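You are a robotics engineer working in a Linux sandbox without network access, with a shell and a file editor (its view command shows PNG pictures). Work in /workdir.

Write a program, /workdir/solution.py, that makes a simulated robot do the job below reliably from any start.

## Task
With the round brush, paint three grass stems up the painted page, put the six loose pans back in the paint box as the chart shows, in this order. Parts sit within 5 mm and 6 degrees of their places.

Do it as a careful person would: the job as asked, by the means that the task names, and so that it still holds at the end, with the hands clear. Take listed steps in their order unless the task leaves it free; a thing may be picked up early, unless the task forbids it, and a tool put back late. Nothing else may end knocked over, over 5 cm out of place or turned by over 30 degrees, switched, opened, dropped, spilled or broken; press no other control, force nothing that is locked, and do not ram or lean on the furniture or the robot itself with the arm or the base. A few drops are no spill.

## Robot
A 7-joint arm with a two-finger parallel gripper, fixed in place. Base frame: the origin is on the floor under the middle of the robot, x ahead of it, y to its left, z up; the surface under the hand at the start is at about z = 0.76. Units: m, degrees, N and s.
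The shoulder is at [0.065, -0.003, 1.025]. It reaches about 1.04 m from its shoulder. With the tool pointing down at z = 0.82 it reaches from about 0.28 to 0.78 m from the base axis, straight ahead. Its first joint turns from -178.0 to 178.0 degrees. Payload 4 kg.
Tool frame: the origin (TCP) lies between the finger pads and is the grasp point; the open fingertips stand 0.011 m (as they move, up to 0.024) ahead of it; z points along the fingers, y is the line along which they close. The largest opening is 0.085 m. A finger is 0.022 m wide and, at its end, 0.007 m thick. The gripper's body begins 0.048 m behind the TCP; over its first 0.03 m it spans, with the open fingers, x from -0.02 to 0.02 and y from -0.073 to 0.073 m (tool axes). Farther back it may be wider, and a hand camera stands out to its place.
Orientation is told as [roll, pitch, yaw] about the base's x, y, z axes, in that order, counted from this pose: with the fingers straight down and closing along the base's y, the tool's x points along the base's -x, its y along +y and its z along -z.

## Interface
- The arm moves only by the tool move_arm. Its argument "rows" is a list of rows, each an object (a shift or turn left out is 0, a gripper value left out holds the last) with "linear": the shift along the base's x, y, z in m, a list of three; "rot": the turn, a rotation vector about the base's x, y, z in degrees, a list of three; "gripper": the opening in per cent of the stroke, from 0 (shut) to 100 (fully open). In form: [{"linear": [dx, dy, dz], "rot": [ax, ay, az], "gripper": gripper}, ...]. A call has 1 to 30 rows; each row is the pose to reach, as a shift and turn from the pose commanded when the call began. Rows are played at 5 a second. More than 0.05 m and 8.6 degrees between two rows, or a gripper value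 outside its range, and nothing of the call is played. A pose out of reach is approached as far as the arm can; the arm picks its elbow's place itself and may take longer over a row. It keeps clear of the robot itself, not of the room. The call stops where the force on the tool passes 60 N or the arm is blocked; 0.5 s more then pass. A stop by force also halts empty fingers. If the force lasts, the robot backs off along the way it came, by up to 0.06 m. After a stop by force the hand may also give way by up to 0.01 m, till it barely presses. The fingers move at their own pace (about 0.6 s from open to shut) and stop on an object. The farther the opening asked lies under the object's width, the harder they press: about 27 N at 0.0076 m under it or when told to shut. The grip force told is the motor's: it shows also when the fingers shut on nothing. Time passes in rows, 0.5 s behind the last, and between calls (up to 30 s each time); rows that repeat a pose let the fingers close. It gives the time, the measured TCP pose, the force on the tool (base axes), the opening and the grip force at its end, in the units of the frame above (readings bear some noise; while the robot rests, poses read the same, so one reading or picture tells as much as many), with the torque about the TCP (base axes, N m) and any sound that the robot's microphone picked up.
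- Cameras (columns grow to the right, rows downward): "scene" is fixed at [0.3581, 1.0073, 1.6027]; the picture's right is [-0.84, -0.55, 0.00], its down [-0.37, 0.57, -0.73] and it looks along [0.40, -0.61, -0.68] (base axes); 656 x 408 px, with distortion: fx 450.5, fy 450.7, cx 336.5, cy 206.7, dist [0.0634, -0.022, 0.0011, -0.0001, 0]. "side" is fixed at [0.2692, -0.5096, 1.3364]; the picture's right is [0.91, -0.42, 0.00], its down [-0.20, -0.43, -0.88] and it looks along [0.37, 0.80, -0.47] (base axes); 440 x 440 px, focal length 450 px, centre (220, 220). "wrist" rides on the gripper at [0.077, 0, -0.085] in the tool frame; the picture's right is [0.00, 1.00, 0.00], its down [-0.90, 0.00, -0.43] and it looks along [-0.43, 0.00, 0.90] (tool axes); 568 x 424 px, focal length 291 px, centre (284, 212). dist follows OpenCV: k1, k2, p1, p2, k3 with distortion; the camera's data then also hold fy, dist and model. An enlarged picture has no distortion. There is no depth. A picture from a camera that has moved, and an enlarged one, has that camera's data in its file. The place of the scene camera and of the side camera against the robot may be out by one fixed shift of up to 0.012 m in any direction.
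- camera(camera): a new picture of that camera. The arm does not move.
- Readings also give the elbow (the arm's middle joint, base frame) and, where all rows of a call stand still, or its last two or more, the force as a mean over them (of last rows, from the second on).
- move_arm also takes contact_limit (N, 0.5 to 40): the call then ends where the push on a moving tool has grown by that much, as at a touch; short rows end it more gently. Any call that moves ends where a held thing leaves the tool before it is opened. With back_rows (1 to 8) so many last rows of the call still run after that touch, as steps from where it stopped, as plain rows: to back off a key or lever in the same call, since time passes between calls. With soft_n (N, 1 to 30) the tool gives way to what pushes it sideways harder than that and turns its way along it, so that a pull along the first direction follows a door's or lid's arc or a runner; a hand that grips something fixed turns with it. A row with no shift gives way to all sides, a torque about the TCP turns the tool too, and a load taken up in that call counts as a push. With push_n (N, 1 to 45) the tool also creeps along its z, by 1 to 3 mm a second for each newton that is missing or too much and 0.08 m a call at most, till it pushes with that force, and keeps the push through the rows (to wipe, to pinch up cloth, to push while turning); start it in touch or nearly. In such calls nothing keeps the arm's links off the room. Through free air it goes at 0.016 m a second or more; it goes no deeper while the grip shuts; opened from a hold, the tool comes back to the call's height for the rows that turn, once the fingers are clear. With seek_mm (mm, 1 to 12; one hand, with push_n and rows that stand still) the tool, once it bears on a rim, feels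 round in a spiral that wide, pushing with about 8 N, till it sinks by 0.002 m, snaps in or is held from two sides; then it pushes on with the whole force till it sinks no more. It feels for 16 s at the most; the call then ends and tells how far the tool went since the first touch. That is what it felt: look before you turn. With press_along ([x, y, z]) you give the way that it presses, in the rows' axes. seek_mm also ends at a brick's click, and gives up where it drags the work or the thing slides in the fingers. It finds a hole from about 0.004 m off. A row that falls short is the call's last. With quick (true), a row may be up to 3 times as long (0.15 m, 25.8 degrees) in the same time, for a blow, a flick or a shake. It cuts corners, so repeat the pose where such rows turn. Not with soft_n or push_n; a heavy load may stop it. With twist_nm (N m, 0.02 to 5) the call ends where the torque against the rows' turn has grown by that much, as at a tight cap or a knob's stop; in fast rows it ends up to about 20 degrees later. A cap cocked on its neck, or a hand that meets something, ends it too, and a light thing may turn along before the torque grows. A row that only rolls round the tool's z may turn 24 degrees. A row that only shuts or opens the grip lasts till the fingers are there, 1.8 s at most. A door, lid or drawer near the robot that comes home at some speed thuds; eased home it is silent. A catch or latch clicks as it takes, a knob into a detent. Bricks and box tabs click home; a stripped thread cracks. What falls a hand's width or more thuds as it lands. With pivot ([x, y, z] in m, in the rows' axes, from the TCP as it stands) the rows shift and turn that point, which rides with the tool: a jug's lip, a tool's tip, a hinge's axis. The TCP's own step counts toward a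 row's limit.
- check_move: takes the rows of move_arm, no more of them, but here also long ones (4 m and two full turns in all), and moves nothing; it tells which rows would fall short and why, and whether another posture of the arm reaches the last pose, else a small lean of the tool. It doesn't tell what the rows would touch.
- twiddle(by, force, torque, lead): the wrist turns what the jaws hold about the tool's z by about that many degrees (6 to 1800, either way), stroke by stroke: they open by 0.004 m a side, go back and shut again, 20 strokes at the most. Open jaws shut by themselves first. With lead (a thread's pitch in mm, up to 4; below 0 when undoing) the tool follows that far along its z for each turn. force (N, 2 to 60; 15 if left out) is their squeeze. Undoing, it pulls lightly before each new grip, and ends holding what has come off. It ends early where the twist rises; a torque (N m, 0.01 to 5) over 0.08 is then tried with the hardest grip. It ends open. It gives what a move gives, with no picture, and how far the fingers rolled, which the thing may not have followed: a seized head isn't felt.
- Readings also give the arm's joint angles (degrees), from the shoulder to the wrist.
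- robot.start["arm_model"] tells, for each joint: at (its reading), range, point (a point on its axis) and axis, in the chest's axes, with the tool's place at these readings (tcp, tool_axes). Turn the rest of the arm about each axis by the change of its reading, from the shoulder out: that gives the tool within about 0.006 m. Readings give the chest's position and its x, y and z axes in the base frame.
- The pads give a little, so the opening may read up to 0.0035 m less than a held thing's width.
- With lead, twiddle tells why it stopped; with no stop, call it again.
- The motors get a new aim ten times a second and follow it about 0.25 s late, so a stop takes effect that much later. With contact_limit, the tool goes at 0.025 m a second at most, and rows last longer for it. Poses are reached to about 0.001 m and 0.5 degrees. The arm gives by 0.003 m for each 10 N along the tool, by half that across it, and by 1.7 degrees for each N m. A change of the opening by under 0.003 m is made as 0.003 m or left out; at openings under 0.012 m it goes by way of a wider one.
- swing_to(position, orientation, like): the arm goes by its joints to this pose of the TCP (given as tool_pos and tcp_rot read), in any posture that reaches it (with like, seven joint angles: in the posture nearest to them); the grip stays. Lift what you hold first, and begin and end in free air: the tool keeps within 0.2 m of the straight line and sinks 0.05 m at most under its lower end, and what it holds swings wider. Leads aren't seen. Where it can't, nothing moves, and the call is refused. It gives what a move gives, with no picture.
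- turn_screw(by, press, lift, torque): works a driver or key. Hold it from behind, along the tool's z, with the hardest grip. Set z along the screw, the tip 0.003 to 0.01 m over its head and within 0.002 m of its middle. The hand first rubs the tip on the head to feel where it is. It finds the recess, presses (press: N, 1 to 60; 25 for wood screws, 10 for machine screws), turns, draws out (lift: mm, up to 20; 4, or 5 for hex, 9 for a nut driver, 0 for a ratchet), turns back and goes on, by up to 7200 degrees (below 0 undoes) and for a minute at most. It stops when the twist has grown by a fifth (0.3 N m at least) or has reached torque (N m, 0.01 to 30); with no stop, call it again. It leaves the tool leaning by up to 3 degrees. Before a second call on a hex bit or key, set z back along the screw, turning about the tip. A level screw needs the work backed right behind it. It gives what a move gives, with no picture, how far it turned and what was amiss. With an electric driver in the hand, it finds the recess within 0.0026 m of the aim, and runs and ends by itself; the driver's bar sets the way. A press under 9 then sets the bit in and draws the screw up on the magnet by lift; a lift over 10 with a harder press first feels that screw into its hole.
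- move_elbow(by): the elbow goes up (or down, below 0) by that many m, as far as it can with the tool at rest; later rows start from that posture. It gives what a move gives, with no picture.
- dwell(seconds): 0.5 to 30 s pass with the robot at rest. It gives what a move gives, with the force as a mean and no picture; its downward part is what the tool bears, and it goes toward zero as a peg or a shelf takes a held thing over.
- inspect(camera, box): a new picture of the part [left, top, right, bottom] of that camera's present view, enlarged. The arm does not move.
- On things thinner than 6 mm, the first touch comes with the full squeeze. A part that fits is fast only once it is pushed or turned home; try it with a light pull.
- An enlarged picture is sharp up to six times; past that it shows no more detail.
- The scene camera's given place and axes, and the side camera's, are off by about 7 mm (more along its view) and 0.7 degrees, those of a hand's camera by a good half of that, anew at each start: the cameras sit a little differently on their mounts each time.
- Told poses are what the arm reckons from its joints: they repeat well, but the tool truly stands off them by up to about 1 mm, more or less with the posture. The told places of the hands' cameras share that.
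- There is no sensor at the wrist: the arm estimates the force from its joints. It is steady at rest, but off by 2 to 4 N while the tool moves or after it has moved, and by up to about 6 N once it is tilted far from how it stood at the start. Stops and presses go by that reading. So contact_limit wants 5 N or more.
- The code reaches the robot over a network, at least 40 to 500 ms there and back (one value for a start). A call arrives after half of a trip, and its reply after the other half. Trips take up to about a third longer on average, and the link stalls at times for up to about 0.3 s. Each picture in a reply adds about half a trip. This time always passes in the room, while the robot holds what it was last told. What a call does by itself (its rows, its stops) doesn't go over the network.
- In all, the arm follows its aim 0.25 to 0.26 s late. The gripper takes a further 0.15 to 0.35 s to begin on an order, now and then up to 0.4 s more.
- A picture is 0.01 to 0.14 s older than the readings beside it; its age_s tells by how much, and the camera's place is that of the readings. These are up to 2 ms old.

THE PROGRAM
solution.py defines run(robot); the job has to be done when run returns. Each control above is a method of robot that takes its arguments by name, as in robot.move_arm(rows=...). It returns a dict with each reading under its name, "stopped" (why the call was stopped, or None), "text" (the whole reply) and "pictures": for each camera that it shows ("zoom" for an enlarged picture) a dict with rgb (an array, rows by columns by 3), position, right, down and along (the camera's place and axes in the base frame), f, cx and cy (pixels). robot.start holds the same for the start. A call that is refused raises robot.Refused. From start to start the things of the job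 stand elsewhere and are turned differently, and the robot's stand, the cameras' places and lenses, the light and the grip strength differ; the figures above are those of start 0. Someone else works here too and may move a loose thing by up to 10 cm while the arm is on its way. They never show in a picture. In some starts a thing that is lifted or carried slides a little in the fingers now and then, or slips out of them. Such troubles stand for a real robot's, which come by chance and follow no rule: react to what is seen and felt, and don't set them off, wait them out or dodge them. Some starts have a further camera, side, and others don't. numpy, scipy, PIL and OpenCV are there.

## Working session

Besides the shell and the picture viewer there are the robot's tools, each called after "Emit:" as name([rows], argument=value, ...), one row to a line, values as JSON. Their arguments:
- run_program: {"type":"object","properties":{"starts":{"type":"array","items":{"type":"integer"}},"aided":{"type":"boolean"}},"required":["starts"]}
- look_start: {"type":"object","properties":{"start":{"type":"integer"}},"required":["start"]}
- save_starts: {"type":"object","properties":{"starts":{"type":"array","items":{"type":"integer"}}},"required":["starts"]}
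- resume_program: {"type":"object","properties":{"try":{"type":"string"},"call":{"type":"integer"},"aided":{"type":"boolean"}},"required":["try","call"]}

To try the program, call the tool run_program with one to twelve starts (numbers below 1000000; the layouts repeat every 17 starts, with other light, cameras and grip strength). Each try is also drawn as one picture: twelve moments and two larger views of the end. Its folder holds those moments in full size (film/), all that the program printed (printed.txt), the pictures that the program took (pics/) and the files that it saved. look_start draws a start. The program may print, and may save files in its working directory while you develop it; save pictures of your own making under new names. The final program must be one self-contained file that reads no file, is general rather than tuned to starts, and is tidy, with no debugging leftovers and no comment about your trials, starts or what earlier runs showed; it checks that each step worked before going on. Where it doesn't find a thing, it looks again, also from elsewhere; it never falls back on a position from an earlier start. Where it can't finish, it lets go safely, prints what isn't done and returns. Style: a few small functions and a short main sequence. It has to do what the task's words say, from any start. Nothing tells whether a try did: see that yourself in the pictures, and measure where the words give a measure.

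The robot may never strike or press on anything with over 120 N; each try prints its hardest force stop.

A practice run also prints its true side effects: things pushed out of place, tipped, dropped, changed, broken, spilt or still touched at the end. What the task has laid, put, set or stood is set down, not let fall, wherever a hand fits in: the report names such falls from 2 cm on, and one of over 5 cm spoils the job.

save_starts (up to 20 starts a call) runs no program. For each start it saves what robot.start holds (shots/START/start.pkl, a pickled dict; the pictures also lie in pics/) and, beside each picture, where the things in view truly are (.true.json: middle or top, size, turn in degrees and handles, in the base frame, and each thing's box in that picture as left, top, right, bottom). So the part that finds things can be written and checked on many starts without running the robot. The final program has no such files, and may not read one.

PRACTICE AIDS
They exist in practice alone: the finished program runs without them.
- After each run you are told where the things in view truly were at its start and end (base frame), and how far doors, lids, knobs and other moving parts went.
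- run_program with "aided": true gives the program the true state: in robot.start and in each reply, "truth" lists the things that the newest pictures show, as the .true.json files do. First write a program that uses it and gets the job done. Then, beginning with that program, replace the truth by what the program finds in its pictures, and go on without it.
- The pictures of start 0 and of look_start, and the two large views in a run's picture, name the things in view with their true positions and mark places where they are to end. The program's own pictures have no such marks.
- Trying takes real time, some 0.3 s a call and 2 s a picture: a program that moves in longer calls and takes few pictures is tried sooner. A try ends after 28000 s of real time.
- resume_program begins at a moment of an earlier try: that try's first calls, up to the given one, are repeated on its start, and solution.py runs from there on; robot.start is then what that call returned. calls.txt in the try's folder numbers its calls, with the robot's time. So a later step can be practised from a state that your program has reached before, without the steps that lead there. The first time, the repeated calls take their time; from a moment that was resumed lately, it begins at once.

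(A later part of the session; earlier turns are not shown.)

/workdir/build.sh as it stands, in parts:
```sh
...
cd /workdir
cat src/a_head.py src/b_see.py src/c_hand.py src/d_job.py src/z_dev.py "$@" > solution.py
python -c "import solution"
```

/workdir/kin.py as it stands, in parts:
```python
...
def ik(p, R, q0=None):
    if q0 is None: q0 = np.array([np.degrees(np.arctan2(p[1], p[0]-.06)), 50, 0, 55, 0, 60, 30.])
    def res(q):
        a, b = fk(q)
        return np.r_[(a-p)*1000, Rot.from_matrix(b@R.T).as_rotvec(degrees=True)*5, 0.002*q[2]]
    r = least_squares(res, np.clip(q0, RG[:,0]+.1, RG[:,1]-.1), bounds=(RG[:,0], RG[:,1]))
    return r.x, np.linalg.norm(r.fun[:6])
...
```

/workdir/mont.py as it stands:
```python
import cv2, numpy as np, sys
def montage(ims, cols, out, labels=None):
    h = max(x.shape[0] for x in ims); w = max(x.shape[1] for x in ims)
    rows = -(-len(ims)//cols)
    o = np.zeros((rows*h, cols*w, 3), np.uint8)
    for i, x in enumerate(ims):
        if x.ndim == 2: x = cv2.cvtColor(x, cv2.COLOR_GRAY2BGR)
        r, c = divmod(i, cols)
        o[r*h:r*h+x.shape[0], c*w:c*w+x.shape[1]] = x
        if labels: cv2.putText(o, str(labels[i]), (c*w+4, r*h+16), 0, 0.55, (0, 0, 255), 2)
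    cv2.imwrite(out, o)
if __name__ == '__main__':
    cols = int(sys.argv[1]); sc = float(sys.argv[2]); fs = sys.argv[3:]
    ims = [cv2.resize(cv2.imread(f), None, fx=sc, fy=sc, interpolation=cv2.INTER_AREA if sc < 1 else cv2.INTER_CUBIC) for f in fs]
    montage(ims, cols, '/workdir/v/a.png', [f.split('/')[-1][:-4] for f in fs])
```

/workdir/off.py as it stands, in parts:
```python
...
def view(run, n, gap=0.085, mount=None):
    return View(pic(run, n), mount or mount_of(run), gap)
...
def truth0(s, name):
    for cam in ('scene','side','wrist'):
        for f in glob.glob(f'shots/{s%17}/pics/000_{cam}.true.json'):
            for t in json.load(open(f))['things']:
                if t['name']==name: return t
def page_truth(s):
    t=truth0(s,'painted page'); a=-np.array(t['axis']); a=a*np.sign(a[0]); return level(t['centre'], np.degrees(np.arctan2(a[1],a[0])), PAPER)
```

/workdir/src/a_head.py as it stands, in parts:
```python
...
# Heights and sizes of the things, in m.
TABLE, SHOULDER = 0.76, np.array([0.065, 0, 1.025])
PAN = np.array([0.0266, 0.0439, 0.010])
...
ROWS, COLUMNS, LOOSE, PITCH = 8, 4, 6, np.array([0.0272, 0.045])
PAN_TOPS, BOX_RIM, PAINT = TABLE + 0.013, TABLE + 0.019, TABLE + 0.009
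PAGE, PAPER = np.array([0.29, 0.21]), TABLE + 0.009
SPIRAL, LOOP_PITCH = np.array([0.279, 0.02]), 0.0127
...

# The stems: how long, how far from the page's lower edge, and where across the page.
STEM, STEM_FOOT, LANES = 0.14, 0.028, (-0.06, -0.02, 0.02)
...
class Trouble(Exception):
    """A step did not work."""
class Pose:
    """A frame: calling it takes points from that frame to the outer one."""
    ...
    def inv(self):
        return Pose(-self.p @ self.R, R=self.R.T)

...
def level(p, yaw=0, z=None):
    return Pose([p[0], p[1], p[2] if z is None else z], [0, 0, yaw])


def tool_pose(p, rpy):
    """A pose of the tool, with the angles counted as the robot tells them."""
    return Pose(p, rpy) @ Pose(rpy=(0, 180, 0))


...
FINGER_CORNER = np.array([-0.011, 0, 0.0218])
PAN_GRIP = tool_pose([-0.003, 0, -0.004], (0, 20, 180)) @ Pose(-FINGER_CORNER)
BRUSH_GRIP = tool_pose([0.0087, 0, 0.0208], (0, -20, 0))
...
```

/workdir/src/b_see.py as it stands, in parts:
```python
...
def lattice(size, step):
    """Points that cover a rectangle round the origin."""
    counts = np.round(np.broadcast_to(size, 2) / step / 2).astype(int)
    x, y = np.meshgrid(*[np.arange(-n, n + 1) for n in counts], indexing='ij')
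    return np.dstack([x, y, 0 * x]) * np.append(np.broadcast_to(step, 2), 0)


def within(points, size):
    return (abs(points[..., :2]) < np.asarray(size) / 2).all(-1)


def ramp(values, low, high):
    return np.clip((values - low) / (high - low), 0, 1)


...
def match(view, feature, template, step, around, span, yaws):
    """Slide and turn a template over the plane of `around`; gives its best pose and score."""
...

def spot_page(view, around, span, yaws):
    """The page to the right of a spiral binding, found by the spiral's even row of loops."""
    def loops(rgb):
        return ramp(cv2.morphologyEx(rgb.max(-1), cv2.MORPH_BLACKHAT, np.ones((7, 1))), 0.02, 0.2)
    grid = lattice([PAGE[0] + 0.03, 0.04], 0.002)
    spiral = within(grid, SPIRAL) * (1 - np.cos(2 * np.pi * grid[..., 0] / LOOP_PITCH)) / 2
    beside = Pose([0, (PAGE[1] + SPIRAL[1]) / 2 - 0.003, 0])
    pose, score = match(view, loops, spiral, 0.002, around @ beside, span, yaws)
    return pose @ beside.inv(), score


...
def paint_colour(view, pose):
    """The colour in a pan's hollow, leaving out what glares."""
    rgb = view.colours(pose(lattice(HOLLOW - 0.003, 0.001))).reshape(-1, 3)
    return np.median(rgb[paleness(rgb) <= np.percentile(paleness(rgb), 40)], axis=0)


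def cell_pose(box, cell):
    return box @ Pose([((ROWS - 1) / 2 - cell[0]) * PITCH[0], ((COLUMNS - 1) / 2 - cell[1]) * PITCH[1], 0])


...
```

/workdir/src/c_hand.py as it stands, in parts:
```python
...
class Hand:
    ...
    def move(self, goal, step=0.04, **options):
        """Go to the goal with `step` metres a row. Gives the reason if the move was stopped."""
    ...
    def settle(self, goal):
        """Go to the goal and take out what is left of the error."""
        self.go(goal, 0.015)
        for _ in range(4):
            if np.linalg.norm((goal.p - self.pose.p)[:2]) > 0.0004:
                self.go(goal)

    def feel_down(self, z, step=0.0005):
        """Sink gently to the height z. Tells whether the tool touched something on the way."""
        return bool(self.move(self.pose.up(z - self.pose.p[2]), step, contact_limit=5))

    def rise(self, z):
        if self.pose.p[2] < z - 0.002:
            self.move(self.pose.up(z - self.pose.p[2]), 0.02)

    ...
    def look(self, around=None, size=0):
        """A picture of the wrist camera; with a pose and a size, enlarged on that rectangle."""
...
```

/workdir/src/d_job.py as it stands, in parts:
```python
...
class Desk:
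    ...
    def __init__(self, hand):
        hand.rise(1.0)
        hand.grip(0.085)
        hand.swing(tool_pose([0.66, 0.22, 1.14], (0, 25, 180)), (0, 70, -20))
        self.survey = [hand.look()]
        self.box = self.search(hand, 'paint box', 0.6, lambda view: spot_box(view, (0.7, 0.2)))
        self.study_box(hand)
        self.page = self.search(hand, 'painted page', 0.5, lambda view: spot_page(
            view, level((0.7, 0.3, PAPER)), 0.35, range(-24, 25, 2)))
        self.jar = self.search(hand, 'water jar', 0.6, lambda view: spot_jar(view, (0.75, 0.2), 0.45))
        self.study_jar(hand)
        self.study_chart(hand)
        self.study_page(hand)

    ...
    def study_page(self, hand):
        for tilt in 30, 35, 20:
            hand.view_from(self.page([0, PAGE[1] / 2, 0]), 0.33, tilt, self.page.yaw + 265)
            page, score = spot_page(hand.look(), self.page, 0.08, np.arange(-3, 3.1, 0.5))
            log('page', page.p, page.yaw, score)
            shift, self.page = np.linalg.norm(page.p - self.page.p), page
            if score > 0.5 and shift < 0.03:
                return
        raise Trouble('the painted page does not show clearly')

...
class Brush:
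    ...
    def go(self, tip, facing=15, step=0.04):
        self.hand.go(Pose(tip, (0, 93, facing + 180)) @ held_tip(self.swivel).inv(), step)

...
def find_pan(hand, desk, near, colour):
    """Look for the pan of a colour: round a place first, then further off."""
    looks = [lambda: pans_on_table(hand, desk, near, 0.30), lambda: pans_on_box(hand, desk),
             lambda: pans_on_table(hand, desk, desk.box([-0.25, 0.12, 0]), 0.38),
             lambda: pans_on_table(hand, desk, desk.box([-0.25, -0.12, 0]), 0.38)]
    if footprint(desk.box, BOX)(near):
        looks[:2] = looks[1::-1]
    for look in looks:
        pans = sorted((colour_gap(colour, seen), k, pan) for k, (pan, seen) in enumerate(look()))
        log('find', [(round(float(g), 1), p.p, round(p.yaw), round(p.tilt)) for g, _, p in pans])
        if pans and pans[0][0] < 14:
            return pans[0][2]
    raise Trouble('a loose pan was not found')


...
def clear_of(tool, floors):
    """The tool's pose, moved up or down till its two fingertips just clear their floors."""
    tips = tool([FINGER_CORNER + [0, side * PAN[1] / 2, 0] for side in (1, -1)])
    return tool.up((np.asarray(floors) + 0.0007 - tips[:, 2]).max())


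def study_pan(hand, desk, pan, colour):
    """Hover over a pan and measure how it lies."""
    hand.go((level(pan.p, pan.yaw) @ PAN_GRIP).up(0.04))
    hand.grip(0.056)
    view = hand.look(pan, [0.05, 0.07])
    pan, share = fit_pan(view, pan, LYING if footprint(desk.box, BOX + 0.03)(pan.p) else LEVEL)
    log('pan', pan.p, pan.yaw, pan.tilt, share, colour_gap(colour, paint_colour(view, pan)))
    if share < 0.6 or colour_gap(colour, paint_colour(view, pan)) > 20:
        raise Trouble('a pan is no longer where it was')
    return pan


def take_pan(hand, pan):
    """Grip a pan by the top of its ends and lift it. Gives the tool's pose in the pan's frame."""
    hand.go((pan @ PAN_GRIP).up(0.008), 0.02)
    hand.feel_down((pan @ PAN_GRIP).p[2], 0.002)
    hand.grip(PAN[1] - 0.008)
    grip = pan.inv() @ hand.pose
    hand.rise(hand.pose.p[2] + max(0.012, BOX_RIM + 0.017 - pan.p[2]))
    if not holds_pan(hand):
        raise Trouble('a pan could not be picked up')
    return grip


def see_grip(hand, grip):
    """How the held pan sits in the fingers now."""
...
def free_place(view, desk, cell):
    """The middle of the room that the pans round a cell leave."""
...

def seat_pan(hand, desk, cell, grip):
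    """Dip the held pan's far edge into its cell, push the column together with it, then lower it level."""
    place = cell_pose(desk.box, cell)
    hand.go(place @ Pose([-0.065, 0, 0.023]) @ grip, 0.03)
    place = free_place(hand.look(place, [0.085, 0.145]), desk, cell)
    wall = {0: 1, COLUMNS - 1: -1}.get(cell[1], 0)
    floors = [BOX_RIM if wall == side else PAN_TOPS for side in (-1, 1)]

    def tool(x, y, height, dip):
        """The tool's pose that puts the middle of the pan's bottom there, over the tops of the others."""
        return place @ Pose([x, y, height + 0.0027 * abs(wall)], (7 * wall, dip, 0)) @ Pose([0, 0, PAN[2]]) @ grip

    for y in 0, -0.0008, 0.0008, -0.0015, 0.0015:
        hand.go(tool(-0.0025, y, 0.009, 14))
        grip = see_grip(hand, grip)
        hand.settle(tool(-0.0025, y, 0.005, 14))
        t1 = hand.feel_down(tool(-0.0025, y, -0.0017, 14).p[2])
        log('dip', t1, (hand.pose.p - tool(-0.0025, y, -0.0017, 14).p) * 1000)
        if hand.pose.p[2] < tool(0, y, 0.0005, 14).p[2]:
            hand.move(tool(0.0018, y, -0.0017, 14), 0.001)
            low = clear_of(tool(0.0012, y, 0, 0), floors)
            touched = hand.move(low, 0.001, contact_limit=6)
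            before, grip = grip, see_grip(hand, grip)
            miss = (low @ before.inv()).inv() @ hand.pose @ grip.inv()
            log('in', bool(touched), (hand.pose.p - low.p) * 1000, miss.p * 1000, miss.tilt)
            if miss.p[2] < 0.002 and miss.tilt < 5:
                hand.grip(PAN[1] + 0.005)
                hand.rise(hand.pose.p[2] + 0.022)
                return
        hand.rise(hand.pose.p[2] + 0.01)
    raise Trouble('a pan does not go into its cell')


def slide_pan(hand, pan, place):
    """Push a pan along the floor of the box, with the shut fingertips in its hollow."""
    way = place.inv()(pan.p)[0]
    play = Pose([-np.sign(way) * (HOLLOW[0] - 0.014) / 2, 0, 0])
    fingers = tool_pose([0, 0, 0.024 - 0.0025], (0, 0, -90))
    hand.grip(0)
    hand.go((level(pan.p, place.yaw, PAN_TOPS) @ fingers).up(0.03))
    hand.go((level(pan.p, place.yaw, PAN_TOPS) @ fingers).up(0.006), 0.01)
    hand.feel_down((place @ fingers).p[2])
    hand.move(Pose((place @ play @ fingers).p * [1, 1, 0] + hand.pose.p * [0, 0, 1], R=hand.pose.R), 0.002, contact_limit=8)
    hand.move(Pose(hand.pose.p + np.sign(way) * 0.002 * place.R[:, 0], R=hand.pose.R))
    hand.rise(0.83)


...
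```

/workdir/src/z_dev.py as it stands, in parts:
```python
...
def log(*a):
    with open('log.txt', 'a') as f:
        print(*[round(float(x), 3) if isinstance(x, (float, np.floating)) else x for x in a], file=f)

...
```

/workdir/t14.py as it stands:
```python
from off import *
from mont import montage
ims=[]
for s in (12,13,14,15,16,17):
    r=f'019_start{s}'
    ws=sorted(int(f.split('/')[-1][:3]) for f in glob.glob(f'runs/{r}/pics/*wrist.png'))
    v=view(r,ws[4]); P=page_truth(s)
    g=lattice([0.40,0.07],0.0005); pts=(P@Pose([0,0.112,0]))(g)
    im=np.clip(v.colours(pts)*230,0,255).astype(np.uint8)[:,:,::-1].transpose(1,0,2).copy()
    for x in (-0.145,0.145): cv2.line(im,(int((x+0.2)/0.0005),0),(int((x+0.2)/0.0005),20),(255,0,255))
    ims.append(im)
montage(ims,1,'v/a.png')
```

```bash
cd /workdir && awk '/^cell 1 0/{f=1} f' runs/020_start16/log.txt | cut -c1-200 | head -24; echo; awk '/^cell 1 0/{f=1} f' runs/020_start14/log.txt | cut -c1-200 | head -22;  echo; awk '/^cell 2 0/{f=1} f' runs/020_start14/log.txt | cut -c1-200 | sed -n 10,40p; grep -E "^painted|^page" runs/020_start16/log.txt
sed -i "s/for s in (12,13,14,15,16,17):/for s in (13,14,16):/; s/019_start/020_start/; s/ws\[4\]/ws[4]/" t14.py; python t14.py; cat kin.py | head -40
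```

```text
cell 1 0
  ~ 219.1 [0.5571, 0.0502, 0.8301] [0.3, 20.4, -74.2] F [0.2, 0.0, -0.7] gap 0.056 q [-33, 56, -52, 86, 24, 58, 88]   
  ~ 220.5 [0.5572, 0.05, 0.8301] [0.2, 20.3, -74.5] F [0.3, -0.5, -0.8] gap 0.056 q [-33, 56, -51, 86, 24, 58, 88]   
  ~ look 220.5 [0. 0. 0.]
pan [0.5562 0.0503 0.77  ] 105.05 0.0 0.857 4.996
  ~ 221.9 [0.5558, 0.0501, 0.7975] [0.0, 19.7, -74.9] F [0.1, 0.0, -0.7] gap 0.056 q [-32, 58, -49, 88, 26, 54, 87]   
  ~ 223.5 [0.5566, 0.0502, 0.7913] [0.1, 19.7, -74.9] F [-0.7, 0.3, -0.3] gap 0.056 q [-32, 58, -49, 88, 26, 54, 87]   
  ~ 225.9 [0.5567, 0.0502, 0.7913] [0.1, 19.7, -75.0] F [-0.5, 0.5, 2.8] gap 0.044 q [-32, 58, -49, 88, 26, 54, 87]   
  ~ 227.0 [0.5557, 0.0502, 0.8172] [0.1, 19.7, -75.0] F [-0.7, -1.0, -2.1] gap 0.044 q [-32, 56, -50, 87, 25, 56, 87]   
  ~ 230.6 [0.7502, 0.2446, 0.817] [0.0, 19.8, 174.5] F [-0.4, 1.3, 0.0] gap 0.044 q [26, 58, 6, 58, 5, 46, -32]   
  ~ look 230.6 [0. 0. 0.]
     0 1 [27.2 -0.2] -5.3 1.0
     1 -1 [  1.6 -45.6] -6.0 0.96
  ~ 233.2 [0.806, 0.2336, 0.8148] [-5.9, 8.2, 172.2] F [0.3, 0.3, -0.4] gap 0.044 q [17, 82, 10, 2, -12, 87, -24]  SHORT 
TROUBLE a place is out of reach
  ~ 234.1 [0.8061, 0.2337, 0.8194] [-5.9, 8.2, 172.2] F [0.0, 1.1, -1.0] gap 0.044 q [17, 82, 10, 1, -12, 87, -24]   
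  ~ 238.0 [0.5558, 0.0508, 0.8256] [0.2, 19.9, -74.6] F [0.8, 0.1, -1.4] gap 0.044 q [-21, 47, -26, 87, 0, 54, 107]   
  ~ 244.8 [0.5563, 0.0504, 0.7949] [0.1, 19.9, -74.8] F [-1.5, -0.5, 0.1] gap 0.044 q [-20, 50, -26, 88, 0, 51, 107]   
  ~ 246.5 [0.5556, 0.0512, 0.7914] [0.1, 19.8, -74.7] F [-1.9, -0.1, 2.3] gap 0.044 q [-20, 50, -25, 89, 1, 50, 107]   
  ~ 248.4 [0.5557, 0.0509, 0.7903] [0.1, 19.8, -74.7] F [-1.8, -0.2, 0.6] gap 0.056 q [-20, 51, -25, 89, 1, 50, 107]   
  ~ 250.0 [0.5556, 0.0508, 0.8606] [0.2, 19.8, -74.7] F [-0.9, -0.2, -1.5] gap 0.056 q [-21, 44, -27, 86, -1, 59, 106]   
  ~ 251.7 [0.5555, 0.0508, 0.8602] [0.1, 19.8, -74.7] F [-0.9, -0.2, -1.4] gap 0.085 q [-21, 44, -27, 86, -1, 59, 106]   
  ~ 255.2 [0.5384, 0.0508, 0.9688] [0.2, 0.0, 179.8] F [-0.6, -1.0, -1.3] gap 0.085 q [10, 27, 6, 86, -3, 67, -4]   
  ~ look 255.2 [0. 0. 0.]

cell 1 0
  ~ 173.2 [0.5263, 0.1693, 0.8302] [0.3, 20.0, -76.0] F [-0.4, -0.6, 0.0] gap 0.057 q [-26, 58, -62, 93, 37, 53, 62]   
  ~ 174.5 [0.5259, 0.1697, 0.8303] [0.1, 20.0, -76.2] F [-0.4, -0.2, 0.1] gap 0.057 q [-26, 58, -62, 93, 37, 54, 62]   
  ~ look 174.5 [0. 0. 0.]
pan [0.526  0.1712 0.77  ] 103.201 0.0 0.821 12.054
  ~ 175.8 [0.5262, 0.1714, 0.7982] [0.0, 20.1, -76.6] F [1.1, -0.9, 0.2] gap 0.057 q [-24, 61, -59, 94, 39, 50, 61]   
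  ~ 177.3 [0.5261, 0.1714, 0.7898] [0.0, 20.1, -76.6] F [1.7, 0.3, 0.7] gap 0.056 q [-24, 61, -58, 95, 39, 49, 61]   
  ~ 179.4 [0.5262, 0.1713, 0.7901] [0.0, 20.1, -76.6] F [1.1, 0.0, 0.8] gap 0.044 q [-24, 61, -58, 95, 39, 49, 61]   
  ~ 180.5 [0.5263, 0.1716, 0.8158] [0.0, 20.0, -76.6] F [-0.5, -0.6, 1.6] gap 0.044 q [-25, 59, -60, 94, 37, 52, 62]   
  ~ 184.1 [0.7014, 0.3444, 0.8164] [0.2, 20.1, 174.7] F [-0.4, 0.2, 1.0] gap 0.044 q [31, 59, -5, 57, 22, 50, -51]   
  ~ look 184.1 [0. 0. 0.]
     0 1 [27.3 -0.2] -5.1 1.0
     1 -1 [  2.  -45.7] -5.3 1.0
  ~ 186.6 [0.7654, 0.3331, 0.8129] [-6.8, 7.0, 172.3] F [-0.2, 0.4, 1.4] gap 0.044 q [24, 82, -14, 1, 12, 87, -32]  SHORT 
TROUBLE a place is out of reach
  ~ 187.4 [0.7652, 0.3332, 0.82] [-6.9, 7.1, 172.3] F [-0.9, -0.4, 0.0] gap 0.044 q [24, 82, -14, 1, 12, 87, -32]   
  ~ 191.3 [0.5259, 0.1703, 0.8255] [-0.2, 19.9, -76.0] F [-0.6, 0.8, 1.4] gap 0.044 q [-21, 54, -52, 93, 26, 49, 71]   
  ~ 197.9 [0.5264, 0.1705, 0.7957] [-0.2, 19.9, -76.2] F [1.1, -0.9, 1.3] gap 0.044 q [-20, 56, -50, 94, 27, 46, 71]   
  ~ 199.7 [0.5263, 0.1702, 0.7903] [-0.2, 19.9, -76.2] F [1.8, -0.8, 1.4] gap 0.044 q [-20, 56, -49, 94, 28, 45, 71]   
  ~ 201.4 [0.5263, 0.1702, 0.7903] [-0.2, 19.9, -76.2] F [1.9, -0.7, 0.7] gap 0.057 q [-20, 56, -49, 94, 28, 45, 71]   
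  ~ 202.8 [0.5262, 0.1706, 0.8605] [-0.1, 19.9, -76.2] F [1.0, -0.7, 0.7] gap 0.057 q [-22, 50, -54, 92, 23, 53, 72]   
  ~ 204.5 [0.526, 0.1706, 0.8593] [-0.1, 19.9, -76.2] F [1.0, -0.5, 1.4] gap 0.085 q [-22, 50, -54, 92, 23, 53, 72]   

  ~ 335.1 [0.6744, 0.347, 0.8155] [0.2, 20.2, 174.4] F [1.9, 1.1, 1.6] gap 0.044 q [57, 63, 52, 65, -41, 52, -17]   
  ~ look 335.1 [0. 0. 0.]
     0 1 [28.1 -1. ] -5.3 1.0
     0 -1 [-27.2   2.5] -5.4 1.0
     1 -1 [  2.1 -45.8] -5.3 1.0
  ~ 336.9 [0.7438, 0.3366, 0.814] [-6.6, 5.8, 172.2] F [1.2, -0.3, 0.0] gap 0.044 q [32, 75, 44, 22, -46, 81, -24]   
  ~ look 336.9 [0. 0. 0.]
held [ 0.87 -1.27 -1.36] [ 0.2  0.7 -0. ] 1.0
  ~ 338.0 [0.7431, 0.3367, 0.8119] [-6.7, 6.8, 172.1] F [-0.5, 0.4, 1.8] gap 0.044 q [34, 74, 44, 27, -45, 78, -22]   
  ~ 338.9 [0.7427, 0.3371, 0.811] [-6.7, 6.8, 172.2] F [-0.7, 0.0, 1.6] gap 0.044 q [34, 74, 44, 27, -45, 78, -22]   
  ~ 342.1 [0.7426, 0.3369, 0.8047] [-6.7, 6.7, 172.2] F [0.9, 0.9, 0.4] gap 0.044 q [34, 74, 44, 28, -45, 77, -22]   
dip False [ 0.0316 -0.3341 -0.1839]
  ~ 343.8 [0.7461, 0.3374, 0.8048] [-6.7, 6.4, 171.9] F [0.5, 1.3, 1.6] gap 0.044 q [32, 75, 44, 24, -45, 79, -24]   
  ~ 346.2 [0.7395, 0.3375, 0.8058] [-7.1, 20.6, 172.1] F [1.0, 1.2, 5.2] gap 0.044 q [46, 66, 47, 57, -47, 51, -12]   
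  ~ look 346.2 [0. 0. 0.]
held [ 0.29 -0.68 -0.4 ] [ 0.2  1.5 -0. ] 1.0
in False [ 0.8744 -0.1165  4.5921] [0.2807 1.065  5.5085] 0.753
  ~ 347.4 [0.7386, 0.3374, 0.8117] [-7.1, 20.5, 172.0] F [-1.2, 0.0, 0.9] gap 0.044 q [46, 66, 47, 57, -46, 52, -12]   
  ~ 348.5 [0.7423, 0.3354, 0.814] [-6.8, 7.5, 172.1] F [-0.6, -0.2, 2.5] gap 0.044 q [33, 72, 37, 30, -39, 75, -23]   
  ~ look 348.5 [0. 0. 0.]
held [ 0.47 -0.89 -0.32] [ 0.2  1.5 -0.1] 1.0
  ~ 349.6 [0.7433, 0.3364, 0.8104] [-6.5, 7.3, 171.6] F [-0.5, 0.8, 1.7] gap 0.044 q [33, 72, 37, 28, -38, 76, -24]   
  ~ 350.5 [0.7416, 0.3369, 0.8108] [-6.5, 7.3, 172.1] F [-1.7, -0.1, 1.4] gap 0.044 q [33, 72, 37, 29, -38, 75, -23]   
  ~ 351.3 [0.7423, 0.3357, 0.8105] [-7.2, 7.3, 172.0] F [0.4, 1.4, 0.9] gap 0.044 q [33, 72, 37, 30, -39, 74, -22]   
  ~ 352.2 [0.7422, 0.3364, 0.8104] [-6.5, 7.3, 172.2] F [0.9, 1.6, 0.9] gap 0.044 q [33, 72, 37, 28, -38, 75, -23]   
  ~ 355.7 [0.742, 0.3366, 0.8037] [-6.5, 7.3, 172.1] F [0.4, 2.2, 0.9] gap 0.044 q [33, 73, 37, 29, -38, 74, -23]   
dip False [-0.3367  0.4081 -0.098 ]
  ~ 357.3 [0.7466, 0.3358, 0.8041] [-6.9, 7.7, 172.1] F [0.6, -0.6, 0.4] gap 0.044 q [33, 73, 37, 28, -39, 74, -23]   
  ~ 359.8 [0.7389, 0.3361, 0.802] [-7.1, 21.2, 172.1] F [0.7, 1.8, 2.0] gap 0.044 q [44, 64, 39, 58, -38, 46, -16]   
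  ~ look 359.8 [0. 0. 0.]
held [ 0.29 -0.69 -0.84] [ 0.2  1.6 -0.1] 1.0
painted page 0 [0.772 0.438 0.769] 0.0 0.805
page [0.757  0.4381 0.769 ] -0.5 0.8
import numpy as np, pickle
from scipy.spatial.transform import Rotation as Rot
from scipy.optimize import least_squares
from lib import *
S = pickle.load(open('/workdir/shots/0/start.pkl','rb')); M = S['arm_model']; CH = np.array(S['chest position'])
AT = np.array(M['at']); PT = np.array(M['point']); AX = np.array(M['axis']); RG = np.array(M['range'])
def fk(q):
    R = np.eye(3); t = np.zeros(3)
    for i in range(7):
        Ri = Rot.from_rotvec(AX[i]/np.linalg.norm(AX[i])*(q[i]-AT[i]), degrees=True).as_matrix()
        t = R @ (PT[i]-Ri@PT[i]) + t; R = R @ Ri
    return R @ np.array(M['tcp']) + t + CH, R @ np.array(M['tool_axes']).T
def ik(p, R, q0=None):
    if q0 is None: q0 = np.array([np.degrees(np.arctan2(p[1], p[0]-.06)), 50, 0, 55, 0, 60, 30.])
    def res(q):
        a, b = fk(q)
        return np.r_[(a-p)*1000, Rot.from_matrix(b@R.T).as_rotvec(degrees=True)*5, 0.002*q[2]]
    r = least_squares(res, np.clip(q0, RG[:,0]+.1, RG[:,1]-.1), bounds=(RG[:,0], RG[:,1]))
    return r.x, np.linalg.norm(r.fun[:6])
if __name__ == '__main__':
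    print(fk([21.1, 43.4, 3.9, 59.6, -3.0, 77.2, 162.5]))
    for p in ([0.635,0.515,0.788],[0.566,0.57,0.788],[0.621,0.476,0.788]):
        for t in (0,10,15,20):
            for nm,R in (('pitch',rv([0,-t,0])@rot_of([0,0,-90])),('roll',rv([t,0,0])@rot_of([0,0,-90]))):
                q,e = ik(np.array(p),R); print(p,nm,t,q.round(0),round(e,1))
    for p in ([0.816,0.238,0.795],[0.816,0.288,0.795],[0.766,0.338,0.795],[0.78,0.2,0.795]):
        for t in (0,5,10,15):
            q,e = ik(np.array(p),rv([0,-t,0])@rot_of([0,0,175])); print(p,t,q.round(0),round(e,1))
```

View /workdir/v/a.png

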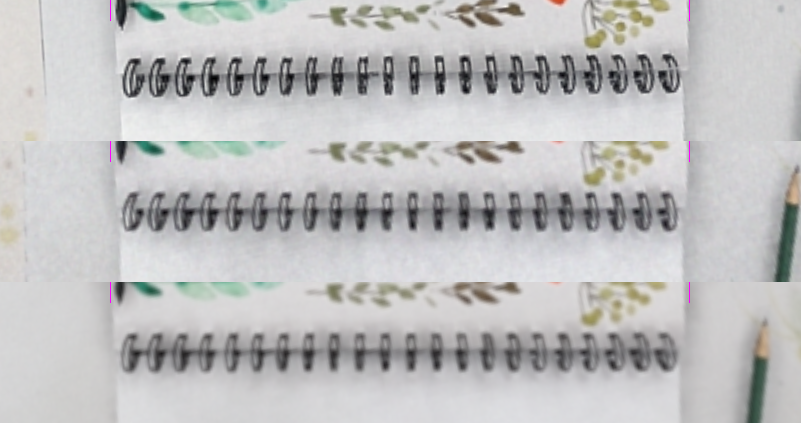

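```bash
cd /workdir && cat > t15.py <<'EOF'
from off import *
import kin
P0=page_truth(0)
b0=truth0(0,'orange paint pan')
seen=set()
import pickle
for s in range(17):
    t=truth0(s,'crimson paint pan') 
    if t is None:
        print(s,'?'); continue
    c=np.array(t['centre']); d=c[:2]-[0.652,0.255]
    box=level([0.742+d[0],0.178+d[1],PAN_TOPS],-5.3)
    out=[]
    for cell,wall in ((1,0),1),((2,0),1),((2,2),0),((3,2),0):
        for dip in range(20,-1,-1):
            T=cell_pose(box,cell)@Pose([0.002,0,0.003],(7*wall,dip,0))@Pose([0,0,0.01])@PAN_GRIP
            q,e=kin.ik(T.p,T.R)
            if e<0.5 and q[3]>12: break
        out.append(dip)
    print(s,d.round(3),out)
EOF
python t15.py
cat > t16.py <<'EOF'
from off import *
def spot(view, around, span, yaws, lo, hi, k):
    def loops(rgb):
        return ramp(cv2.morphologyEx(rgb.max(-1), cv2.MORPH_BLACKHAT, np.ones((7, 1))), lo, hi)
    grid = lattice([PAGE[0] + 0.03, 0.04], 0.002)
    spiral = within(grid, SPIRAL) * (1 - k*np.cos(2 * np.pi * grid[..., 0] / LOOP_PITCH)) / 2
    beside = Pose([0, (PAGE[1] + SPIRAL[1]) / 2 - 0.003, 0])
    pose, score = match(view, loops, spiral, 0.002, around @ beside, span, yaws)
    return pose @ beside.inv(), score
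V=[]
for r,ss in (('020',(13,14,16)),('019',(12,13,15,16,17))):
  for s in ss:
    rr=f'{r}_start{s}'; ws=sorted(int(f.split('/')[-1][:3]) for f in glob.glob(f'runs/{rr}/pics/*wrist.png')); V.append((s,view(rr,ws[4])))
for lo,hi,k in ((.02,.2,1),(.05,.25,1),(.05,.35,1),(.02,.2,.6),(.05,.3,.6)):
    o=[]
    for s,v in V:
        T=page_truth(s); 
        for d in 0,0.001:
            p,sc=spot(v,T@Pose([d,d,0]),0.05,np.arange(-3,3.1,0.5),lo,hi,k); o.append((int(round((p.p-T.p)[0]*1000)),round(float(sc),2)))
    print(lo,hi,k,o)
EOF
python t16.py
```

```text
0 ?
1 ?
2 [-0.1   0.05] [20, 20, 20, 20]
3 ?
4 [-0.05  0.  ] [17, 20, 20, 20]
5 ?
6 [-0.05 -0.1 ] [20, 20, 20, 20]
7 ?
8 ?
9 [-0.1  0. ] [20, 20, 20, 20]
10 [ 0.  -0.1] [12, 16, 18, 20]
11 ?
12 ?
13 [-0.1  -0.05] [20, 20, 20, 20]
14 ?
15 ?
16 ?
0.02 0.2 1 [(-1, 0.79), (1, 0.79), (0, 0.83), (-1, 0.77), (-2, 0.81), (-1, 0.81), (1, 0.82), (-1, 0.82), (-1, 0.82), (-2, 0.75), (0, 0.81), (1, 0.84), (-2, 0.8), (-1, 0.79), (-1, 0.78), (0, 0.77)]
0.05 0.25 1 [(-1, 0.78), (0, 0.78), (0, 0.82), (-1, 0.74), (-2, 0.78), (-1, 0.78), (0, 0.79), (-1, 0.8), (-1, 0.81), (-2, 0.73), (0, 0.78), (1, 0.8), (-2, 0.77), (-1, 0.76), (-1, 0.77), (0, 0.75)]
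0.05 0.35 1 [(-1, 0.78), (0, 0.78), (0, 0.8), (-1, 0.73), (-2, 0.76), (-1, 0.76), (0, 0.78), (-1, 0.78), (-1, 0.8), (-2, 0.72), (0, 0.76), (1, 0.78), (-2, 0.75), (-1, 0.75), (-1, 0.76), (0, 0.74)]
0.02 0.2 0.6 [(-1, 0.76), (1, 0.76), (0, 0.78), (-1, 0.73), (-2, 0.77), (-1, 0.76), (1, 0.77), (-1, 0.78), (-1, 0.78), (-2, 0.72), (0, 0.76), (1, 0.79), (-2, 0.75), (-1, 0.74), (-1, 0.74), (0, 0.73)]
0.05 0.3 0.6 [(-1, 0.75), (0, 0.74), (0, 0.76), (-1, 0.69), (-2, 0.73), (-1, 0.71), (0, 0.73), (-1, 0.75), (-1, 0.76), (-2, 0.69), (0, 0.71), (1, 0.74), (-2, 0.7), (-1, 0.7), (-1, 0.71), (0, 0.7)]
```

```bash
cd /workdir && cat > t17.py <<'EOF'
from off import *
rr='020_start16'; ws=sorted(int(f.split('/')[-1][:3]) for f in glob.glob(f'runs/{rr}/pics/*wrist.png')); v=view(rr,ws[4])
print(page_truth(16).p, ws[:7])
for x in 0.772,0.7715,0.771,0.7725,0.773:
    p,s=spot_page(v,level((x,0.438,0.769),0),0.08,np.arange(-3,3.1,0.5)); print(p.p,p.yaw,s)
import kin
P0=page_truth(0)
for d in ((0,0),(0,0.05),(0,0.1),(-0.05,0.1),(0,-0.05),(-0.1,0.1)):
    box=level([0.742+d[0],0.178+d[1],PAN_TOPS],-5.3)
    out=[]
    for cell,wall in ((1,0),1),((2,0),1),((2,2),0),((3,2),0):
        for dip in range(20,-8,-1):
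            T=cell_pose(box,cell)@Pose([0.002,0,0.003],(7*wall,dip,0))@Pose([0,0,0.01])@PAN_GRIP
            q,e=kin.ik(T.p,T.R)
            if e<0.5 and q[3]>12: break
        out.append(dip)
    print(d,out)
EOF
python t17.py; grep -h "^box" runs/016_start*/printed.txt runs/019*/log.txt | cut -c1-30
```

```text
[0.771 0.438 0.769] [0, 5, 15, 17, 20, 24, 26]
[0.757  0.4381 0.769 ] -0.5 0.79986984
[0.7705 0.438  0.769 ] -0.5 0.8360774
[0.77  0.438 0.769] -0.5 0.8492617
[0.7695 0.438  0.769 ] -0.5 0.83499175
[0.77  0.438 0.769] -0.5 0.84922343
(0, 0) [8, 13, 16, 20]
(0, 0.05) [5, 10, 13, 18]
(0, 0.1) [1, 6, 10, 15]
(-0.05, 0.1) [10, 15, 19, 20]
(0, -0.05) [10, 15, 17, 20]
(-0.1, 0.1) [19, 20, 20, 20]
box [0.742  0.1788 0.773 ] -5.
box [0.6911 0.1273 0.773 ] -5.
box [0.7408 0.0781 0.773 ] -5.
box [0.7416 0.2301 0.773 ] -5.
box [0.6405 0.2278 0.773 ] -5.
box [0.6917 0.1296 0.773 ] -5.
box [0.6918 0.1776 0.773 ] -5.
box [0.7409 0.227  0.773 ] -5.
box [0.6905 0.0775 0.773 ] -5.
box [0.7405 0.1787 0.773 ] -5.
box [0.6416 0.1278 0.773 ] -5.
box [0.6408 0.1797 0.773 ] -5.
box [0.6408 0.1789 0.773 ] -5.
box [0.6412 0.1293 0.773 ] -5.
box [0.6918 0.2775 0.773 ] -5.
box [0.642  0.2268 0.773 ] -5.
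box [0.7406 0.1777 0.773 ] -5.
box [0.7405 0.1799 0.773 ] -5.
```

```bash
cd /workdir && python - <<'EOF'
s=open('src/d_job.py').read()
a=s.index("def seat_pan(hand, desk, cell, grip):"); b=s.index("def slide_pan(")
s=s[:a]+'''def seat_pan(hand, desk, cell, grip):
    """Dip the held pan's far edge into its cell, push the column together with it, then lower it."""
    place = cell_pose(desk.box, cell)
    hand.go(place @ Pose([-0.065, 0, 0.023]) @ grip, 0.03)
    place = free_place(hand.look(place, [0.085, 0.145]), desk, cell)
    wall = {0: 1, COLUMNS - 1: -1}.get(cell[1], 0)
    floors = [BOX_RIM if wall == side else PAN_TOPS for side in (-1, 1)]
    dip = np.clip(190 * (REACH - np.linalg.norm((place.p - SHOULDER)[:2])), 0, 12)
    turn = Pose(rpy=(7 * wall, dip, 0))
    near_edge = turn([-PAN[0] / 2, -wall * PAN[1] / 2, 0])[2]

    def tool(x, y, height):
        """The tool's pose that holds the pan's near bottom edge that high over the tops of the others."""
        return place @ Pose([x, y, height - near_edge]) @ turn @ Pose([0, 0, PAN[2]]) @ grip

    for x, y in np.array([(1, 0), (1.8, 0), (1.8, -0.9), (1.8, 0.9), (2.5, -1.6), (2.5, 1.6)]) / 1000:
        hand.go(tool(-0.0025, y, 0.012))
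        grip = see_grip(hand, grip)
        hand.settle(tool(-0.0025, y, 0.0075))
        t1 = hand.feel_down(tool(-0.0025, y, 0.0012).p[2])
        log('dip', t1, (hand.pose.p - tool(-0.0025, y, 0.0012).p) * 1000)
        if hand.pose.p[2] < tool(0, y, 0.0035).p[2]:
            hand.move(tool(x, y, 0.0012), 0.001)
            low = clear_of(tool(x, y, 0), floors)
            touched = hand.move(low, 0.0005, contact_limit=6)
            before, grip = grip, see_grip(hand, grip)
            miss = (low @ before.inv()).inv() @ hand.pose @ grip.inv()
            log('in', bool(touched), (hand.pose.p - low.p) * 1000, miss.p * 1000, miss.tilt)
            if miss.p[2] < 0.0022 and miss.tilt < 4:
                hand.grip(PAN[1] + 0.005)
                hand.rise(hand.pose.p[2] + 0.022)
                return
        hand.rise(hand.pose.p[2] + 0.01)
    raise Trouble('a pan does not go into its cell')


'''+s[b:]
s=s.replace("view, level((0.7, 0.3, PAPER)), 0.35, range(-24, 25, 2)))","view, level((0.7, 0.3, PAPER)), 0.35, range(-24, 25, 2), 0.002))")
s=s.replace("spot_page(hand.look(), self.page, 0.08, np.arange(-3, 3.1, 0.5))","spot_page(hand.look(), self.page, 0.08, np.arange(-3, 3.1, 0.5), 0.001)")
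s=s.replace("if pans and pans[0][0] < 14:","if pans and pans[0][0] < SAME_COLOUR:").replace("paint_colour(view, pan)) > 20:","paint_colour(view, pan)) > SAME_COLOUR:")
s=s.replace('''    hand.feel_down((pan @ PAN_GRIP).p[2], 0.002)
    hand.grip(PAN[1] - 0.008)''','''    hand.feel_down((pan @ PAN_GRIP).p[2], 0.002)
    log('take', ((pan @ PAN_GRIP).inv() @ hand.pose).p * 1000)
    hand.grip(PAN[1] - 0.008)''')
open('src/d_job.py','w').write(s)
s=open('src/b_see.py').read()
s=s.replace("def spot_page(view, around, span, yaws):","def spot_page(view, around, span, yaws, step):").replace("np.ones((7, 1))), 0.02, 0.2)","np.ones((int(LOOP_PITCH / step) + 1, 1))), 0.02, 0.2)")
s=s.replace("grid = lattice([PAGE[0] + 0.03, 0.04], 0.002)","grid = lattice([PAGE[0] + 0.03, 0.04], step)").replace("match(view, loops, spiral, 0.002,","match(view, loops, spiral, step,")
open('src/b_see.py','w').write(s)
s=open('src/a_head.py').read()
s=s.replace("PAN_GRIP = tool_pose([-0.003, 0, -0.004], (0, 20, 180))","PAN_GRIP = tool_pose([-0.003, 0, -0.004], (0, 22, 180))")
s=s.replace("TABLE, SHOULDER = 0.76, np.array([0.065, 0, 1.025])","TABLE, SHOULDER, REACH = 0.76, np.array([0.065, 0, 1.025]), 0.838")
s=s.replace("# The stems:","SAME_COLOUR = 19\n\n# The stems:")
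open('src/a_head.py','w').write(s)
EOF
cat > dev_drop.py <<'EOF'

def paint_stems(hand, desk):
    return []

_seat = seat_pan
dropped = set()
def seat_pan(hand, desk, cell, grip):
    if cell in dropped:
        return _seat(hand, desk, cell, grip)
    dropped.add(cell)
    rng = np.random.default_rng(int(abs(hand.pose.p[0] * 1e4) + len(dropped)))
    place = cell_pose(desk.box, cell)
    x = rng.choice([-0.003, -0.012, rng.uniform(-0.065, -0.015), rng.uniform(-0.1, -0.03)])
    y = 0 if x > -0.065 else rng.uniform(-0.02, 0.02)
    hand.go(place @ Pose([-0.065, 0, 0.023]) @ grip, 0.03)
    hand.go(place @ Pose([x, y, 0.023], (0, 12 * (x > -0.02) * rng.random(), 0 if x > -0.065 else rng.uniform(-25, 25))) @ grip, 0.03, 0.03)
    hand.grip(0.06)
    log('DROP', x, y)
    raise Trouble('dropped')
EOF
./build.sh dev_drop.py; sed -i 's/np.arange(-3,3.1,0.5)); print/np.arange(-3,3.1,0.5),0.001); print/' t17.py; python t17.py | head -6
```

```text
[0.771 0.438 0.769] [0, 5, 15, 17, 20, 24, 26]
[0.77  0.438 0.769] -0.5 0.8427061
[0.7695 0.438  0.769 ] -0.5 0.82771844
[0.77  0.438 0.769] -0.5 0.8426524
[0.7695 0.438  0.769 ] -0.5 0.8277461
[0.77  0.438 0.769] -0.5 0.8426274
```

Emit:
run_program(starts=[11,14,16], aided=true)

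```text
start 11: the program ran to its end; ended at 640 s after 431 calls; force stops 0; side effects: none; picture: runs/021_start11/film.png
truly, at the start (base frame, m): round brush middle [0.615, 0.497, 0.775], turned 92.0 degrees; painted page middle [0.753, 0.507, 0.769], turned to -0.0 degrees (shut 0.0, open 180.0); orange paint pan middle [0.565, 0.136, 0.765], turned 10.0 degrees; scarlet paint pan middle [0.558, 0.336, 0.765], turned 6.0 degrees; olive green paint pan middle [0.559, 0.259, 0.765], turned 18.0 degrees; lemon yellow paint pan middle [0.551, 0.056, 0.765], turned 15.0 degrees; sky blue paint pan middle [0.552, 0.419, 0.765], turned 4.0 degrees; mint green paint pan middle [0.568, 0.195, 0.765], turned 0.0 degrees; postcard block middle [0.665, -0.045, 0.764], turned -94.0 degrees; white paint pan middle [0.64, 0.172, 0.768], turned -95.0 degrees; blue grey paint pan middle [0.667, 0.167, 0.768], turned -95.0 degrees; mop brush middle [0.738, 0.048, 0.765], turned 1.0 degrees; flat wash brush middle [0.73, 0.075, 0.766], turned -2.0 degrees; raw umber paint pan middle [0.694, 0.165, 0.768], turned -95.0 degrees; forest green paint pan middle [0.644, 0.216, 0.768], turned -95.0 degrees; burnt sienna paint pan middle [0.721, 0.162, 0.768], turned -95.0 degrees
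truly, at the end (base frame, m): round brush middle [0.615, 0.497, 0.775], turned 92.0 degrees; painted page middle [0.753, 0.507, 0.769], turned to -0.0 degrees (shut 0.0, open 180.0); orange paint pan middle [0.81, 0.292, 0.768], turned -95.0 degrees; scarlet paint pan middle [0.765, 0.296, 0.779], turned -96.0 degrees; olive green paint pan middle [0.703, 0.254, 0.768], turned -96.0 degrees; lemon yellow paint pan middle [0.674, 0.26, 0.774], turned -95.0 degrees; sky blue paint pan middle [0.782, 0.201, 0.768], turned -96.0 degrees; mint green paint pan middle [0.754, 0.205, 0.768], turned -94.0 degrees; carmine paint pan middle [0.728, 0.297, 0.768], turned -95.0 degrees; vermilion paint pan middle [0.755, 0.297, 0.768], turned -95.0 degrees; rose madder paint pan middle [0.68, 0.304, 0.768], turned -95.0 degrees; moss green paint pan middle [0.732, 0.252, 0.768], turned -96.0 degrees; lime green paint pan middle [0.759, 0.251, 0.768], turned -96.0 degrees; red paint pan middle [0.781, 0.294, 0.768], turned -95.0 degrees; crimson paint pan middle [0.652, 0.305, 0.768], turned -96.0 degrees; paint box middle [0.742, 0.227, 0.771], turned -95.0 degrees
truly, parts that move: painted page turns from 0 (shut) to 180 (open) degrees: -0 at the start, -0 to -0 on the way, -0 at the end
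Not done: the pan of row 2, column 1 is not in; the pan of row 3, column 1 is not in; the pan of row 7, column 2 is not in

start 14: the program ran to its end; ended at 1648 s after 1075 calls; force stops 0; side effects: pan white tipped; pan moss green was pushed out of place; paint box lid was pushed out of place; pan white was pushed out of place; pan lime green was pushed out of place; picture: runs/021_start14/film.png
truly, at the start (base frame, m): round brush middle [0.566, 0.549, 0.775], turned 88.0 degrees; painted page middle [0.705, 0.549, 0.769], turned to -0.0 degrees (shut 0.0, open 180.0); orange paint pan middle [0.526, 0.171, 0.765], turned 13.0 degrees; scarlet paint pan middle [0.495, 0.41, 0.765], turned 13.0 degrees; olive green paint pan middle [0.514, 0.302, 0.765], turned -2.0 degrees; lemon yellow paint pan middle [0.509, 0.101, 0.765], turned -20.0 degrees; sky blue paint pan middle [0.519, 0.46, 0.765], turned -6.0 degrees; mint green paint pan middle [0.523, 0.247, 0.765], turned -11.0 degrees; postcard block middle [0.615, 0.005, 0.764], turned -94.0 degrees; mop brush middle [0.688, 0.098, 0.765], turned 1.0 degrees; flat wash brush middle [0.68, 0.125, 0.766], turned -2.0 degrees; white paint pan middle [0.59, 0.222, 0.768], turned -95.0 degrees; blue grey paint pan middle [0.617, 0.217, 0.768], turned -95.0 degrees; raw umber paint pan middle [0.644, 0.215, 0.768], turned -95.0 degrees; burnt sienna paint pan middle [0.671, 0.212, 0.768], turned -95.0 degrees; forest green paint pan middle [0.594, 0.266, 0.768], turned -95.0 degrees
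truly, at the end (base frame, m): round brush middle [0.566, 0.549, 0.775], turned 88.0 degrees; painted page middle [0.705, 0.549, 0.769], turned to -0.0 degrees (shut 0.0, open 180.0); orange paint pan middle [0.696, 0.176, 0.765], turned 52.0 degrees; scarlet paint pan middle [0.496, 0.408, 0.765], turned 14.0 degrees; olive green paint pan middle [0.655, 0.322, 0.77], turned -76.0 degrees; lemon yellow paint pan middle [0.646, 0.308, 0.78], turned -122.0 degrees; sky blue paint pan middle [0.8, 0.295, 0.784], turned -83.0 degrees; mint green paint pan middle [0.681, 0.262, 0.78], turned -96.0 degrees; crimson paint pan middle [0.618, 0.359, 0.769], turned -76.0 degrees; rose madder paint pan middle [0.645, 0.366, 0.77], turned -76.0 degrees; ochre yellow paint pan middle [0.629, 0.315, 0.769], turned -76.0 degrees; carmine paint pan middle [0.671, 0.372, 0.77], turned -76.0 degrees; forest green paint pan middle [0.64, 0.27, 0.769], turned -76.0 degrees; vermilion paint pan middle [0.701, 0.379, 0.771], turned -77.0 degrees; moss green paint pan middle [0.692, 0.33, 0.771], turned -117.0 degrees; pine green paint pan middle [0.666, 0.278, 0.77], turned -77.0 degrees
truly, parts that move: painted page turns from 0 (shut) to 180 (open) degrees: -0 at the start, -0 to -0 on the way, -0 at the end
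Not done: the pan of row 2, column 1 is not in; the pan of row 3, column 1 is not in; the pan of row 3, column 3 is not in; the pan of row 4, column 3 is not in; the pan of row 6, column 2 is not in; the pan of row 7, column 2 is not in

start 16: the program ran to its end; ended at 1494 s after 989 calls; force stops 0; side effects: none; picture: runs/021_start16/film.png
truly, at the start (base frame, m): round brush middle [0.633, 0.436, 0.775], turned 89.0 degrees; painted page middle [0.771, 0.438, 0.769], turned to -0.0 degrees (shut 0.0, open 180.0); orange paint pan middle [0.557, 0.05, 0.765], turned 15.0 degrees; scarlet paint pan middle [0.558, 0.293, 0.765], turned 3.0 degrees; olive green paint pan middle [0.575, 0.239, 0.765], turned -1.0 degrees; lemon yellow paint pan middle [0.543, -0.009, 0.765], turned 0.0 degrees; sky blue paint pan middle [0.581, 0.371, 0.765], turned 8.0 degrees; mint green paint pan middle [0.579, 0.155, 0.765], turned -8.0 degrees
truly, at the end (base frame, m): round brush middle [0.633, 0.436, 0.775], turned 89.0 degrees; painted page middle [0.771, 0.438, 0.769], turned to -0.0 degrees (shut 0.0, open 180.0); orange paint pan middle [0.806, 0.239, 0.768], turned -99.0 degrees; scarlet paint pan middle [0.554, 0.294, 0.765], turned 3.0 degrees; olive green paint pan middle [0.706, 0.206, 0.768], turned -95.0 degrees; lemon yellow paint pan middle [0.646, 0.212, 0.783], turned -96.0 degrees; sky blue paint pan middle [0.779, 0.153, 0.768], turned -95.0 degrees; mint green paint pan middle [0.751, 0.155, 0.774], turned -95.0 degrees; crimson paint pan middle [0.656, 0.256, 0.768], turned -96.0 degrees; ochre yellow paint pan middle [0.652, 0.212, 0.768], turned -95.0 degrees; rose madder paint pan middle [0.683, 0.255, 0.768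], turned -96.0 degrees; forest green paint pan middle [0.647, 0.167, 0.768], turned -96.0 degrees; carmine paint pan middle [0.71, 0.25, 0.768], turned -96.0 degrees; pine green paint pan middle [0.674, 0.164, 0.768], turned -95.0 degrees; vermilion paint pan middle [0.738, 0.25, 0.768], turned -96.0 degrees; white paint pan middle [0.643, 0.123, 0.768], turned -95.0 degrees
truly, parts that move: painted page turns from 0 (shut) to 180 (open) degrees: -0 at the start, -0 to -0 on the way, -0 at the end
Not done: the pan of row 2, column 1 is not in; the pan of row 3, column 1 is not in; the pan of row 3, column 3 is not in; the pan of row 4, column 3 is not in; the pan of row 7, column 2 is not in
```

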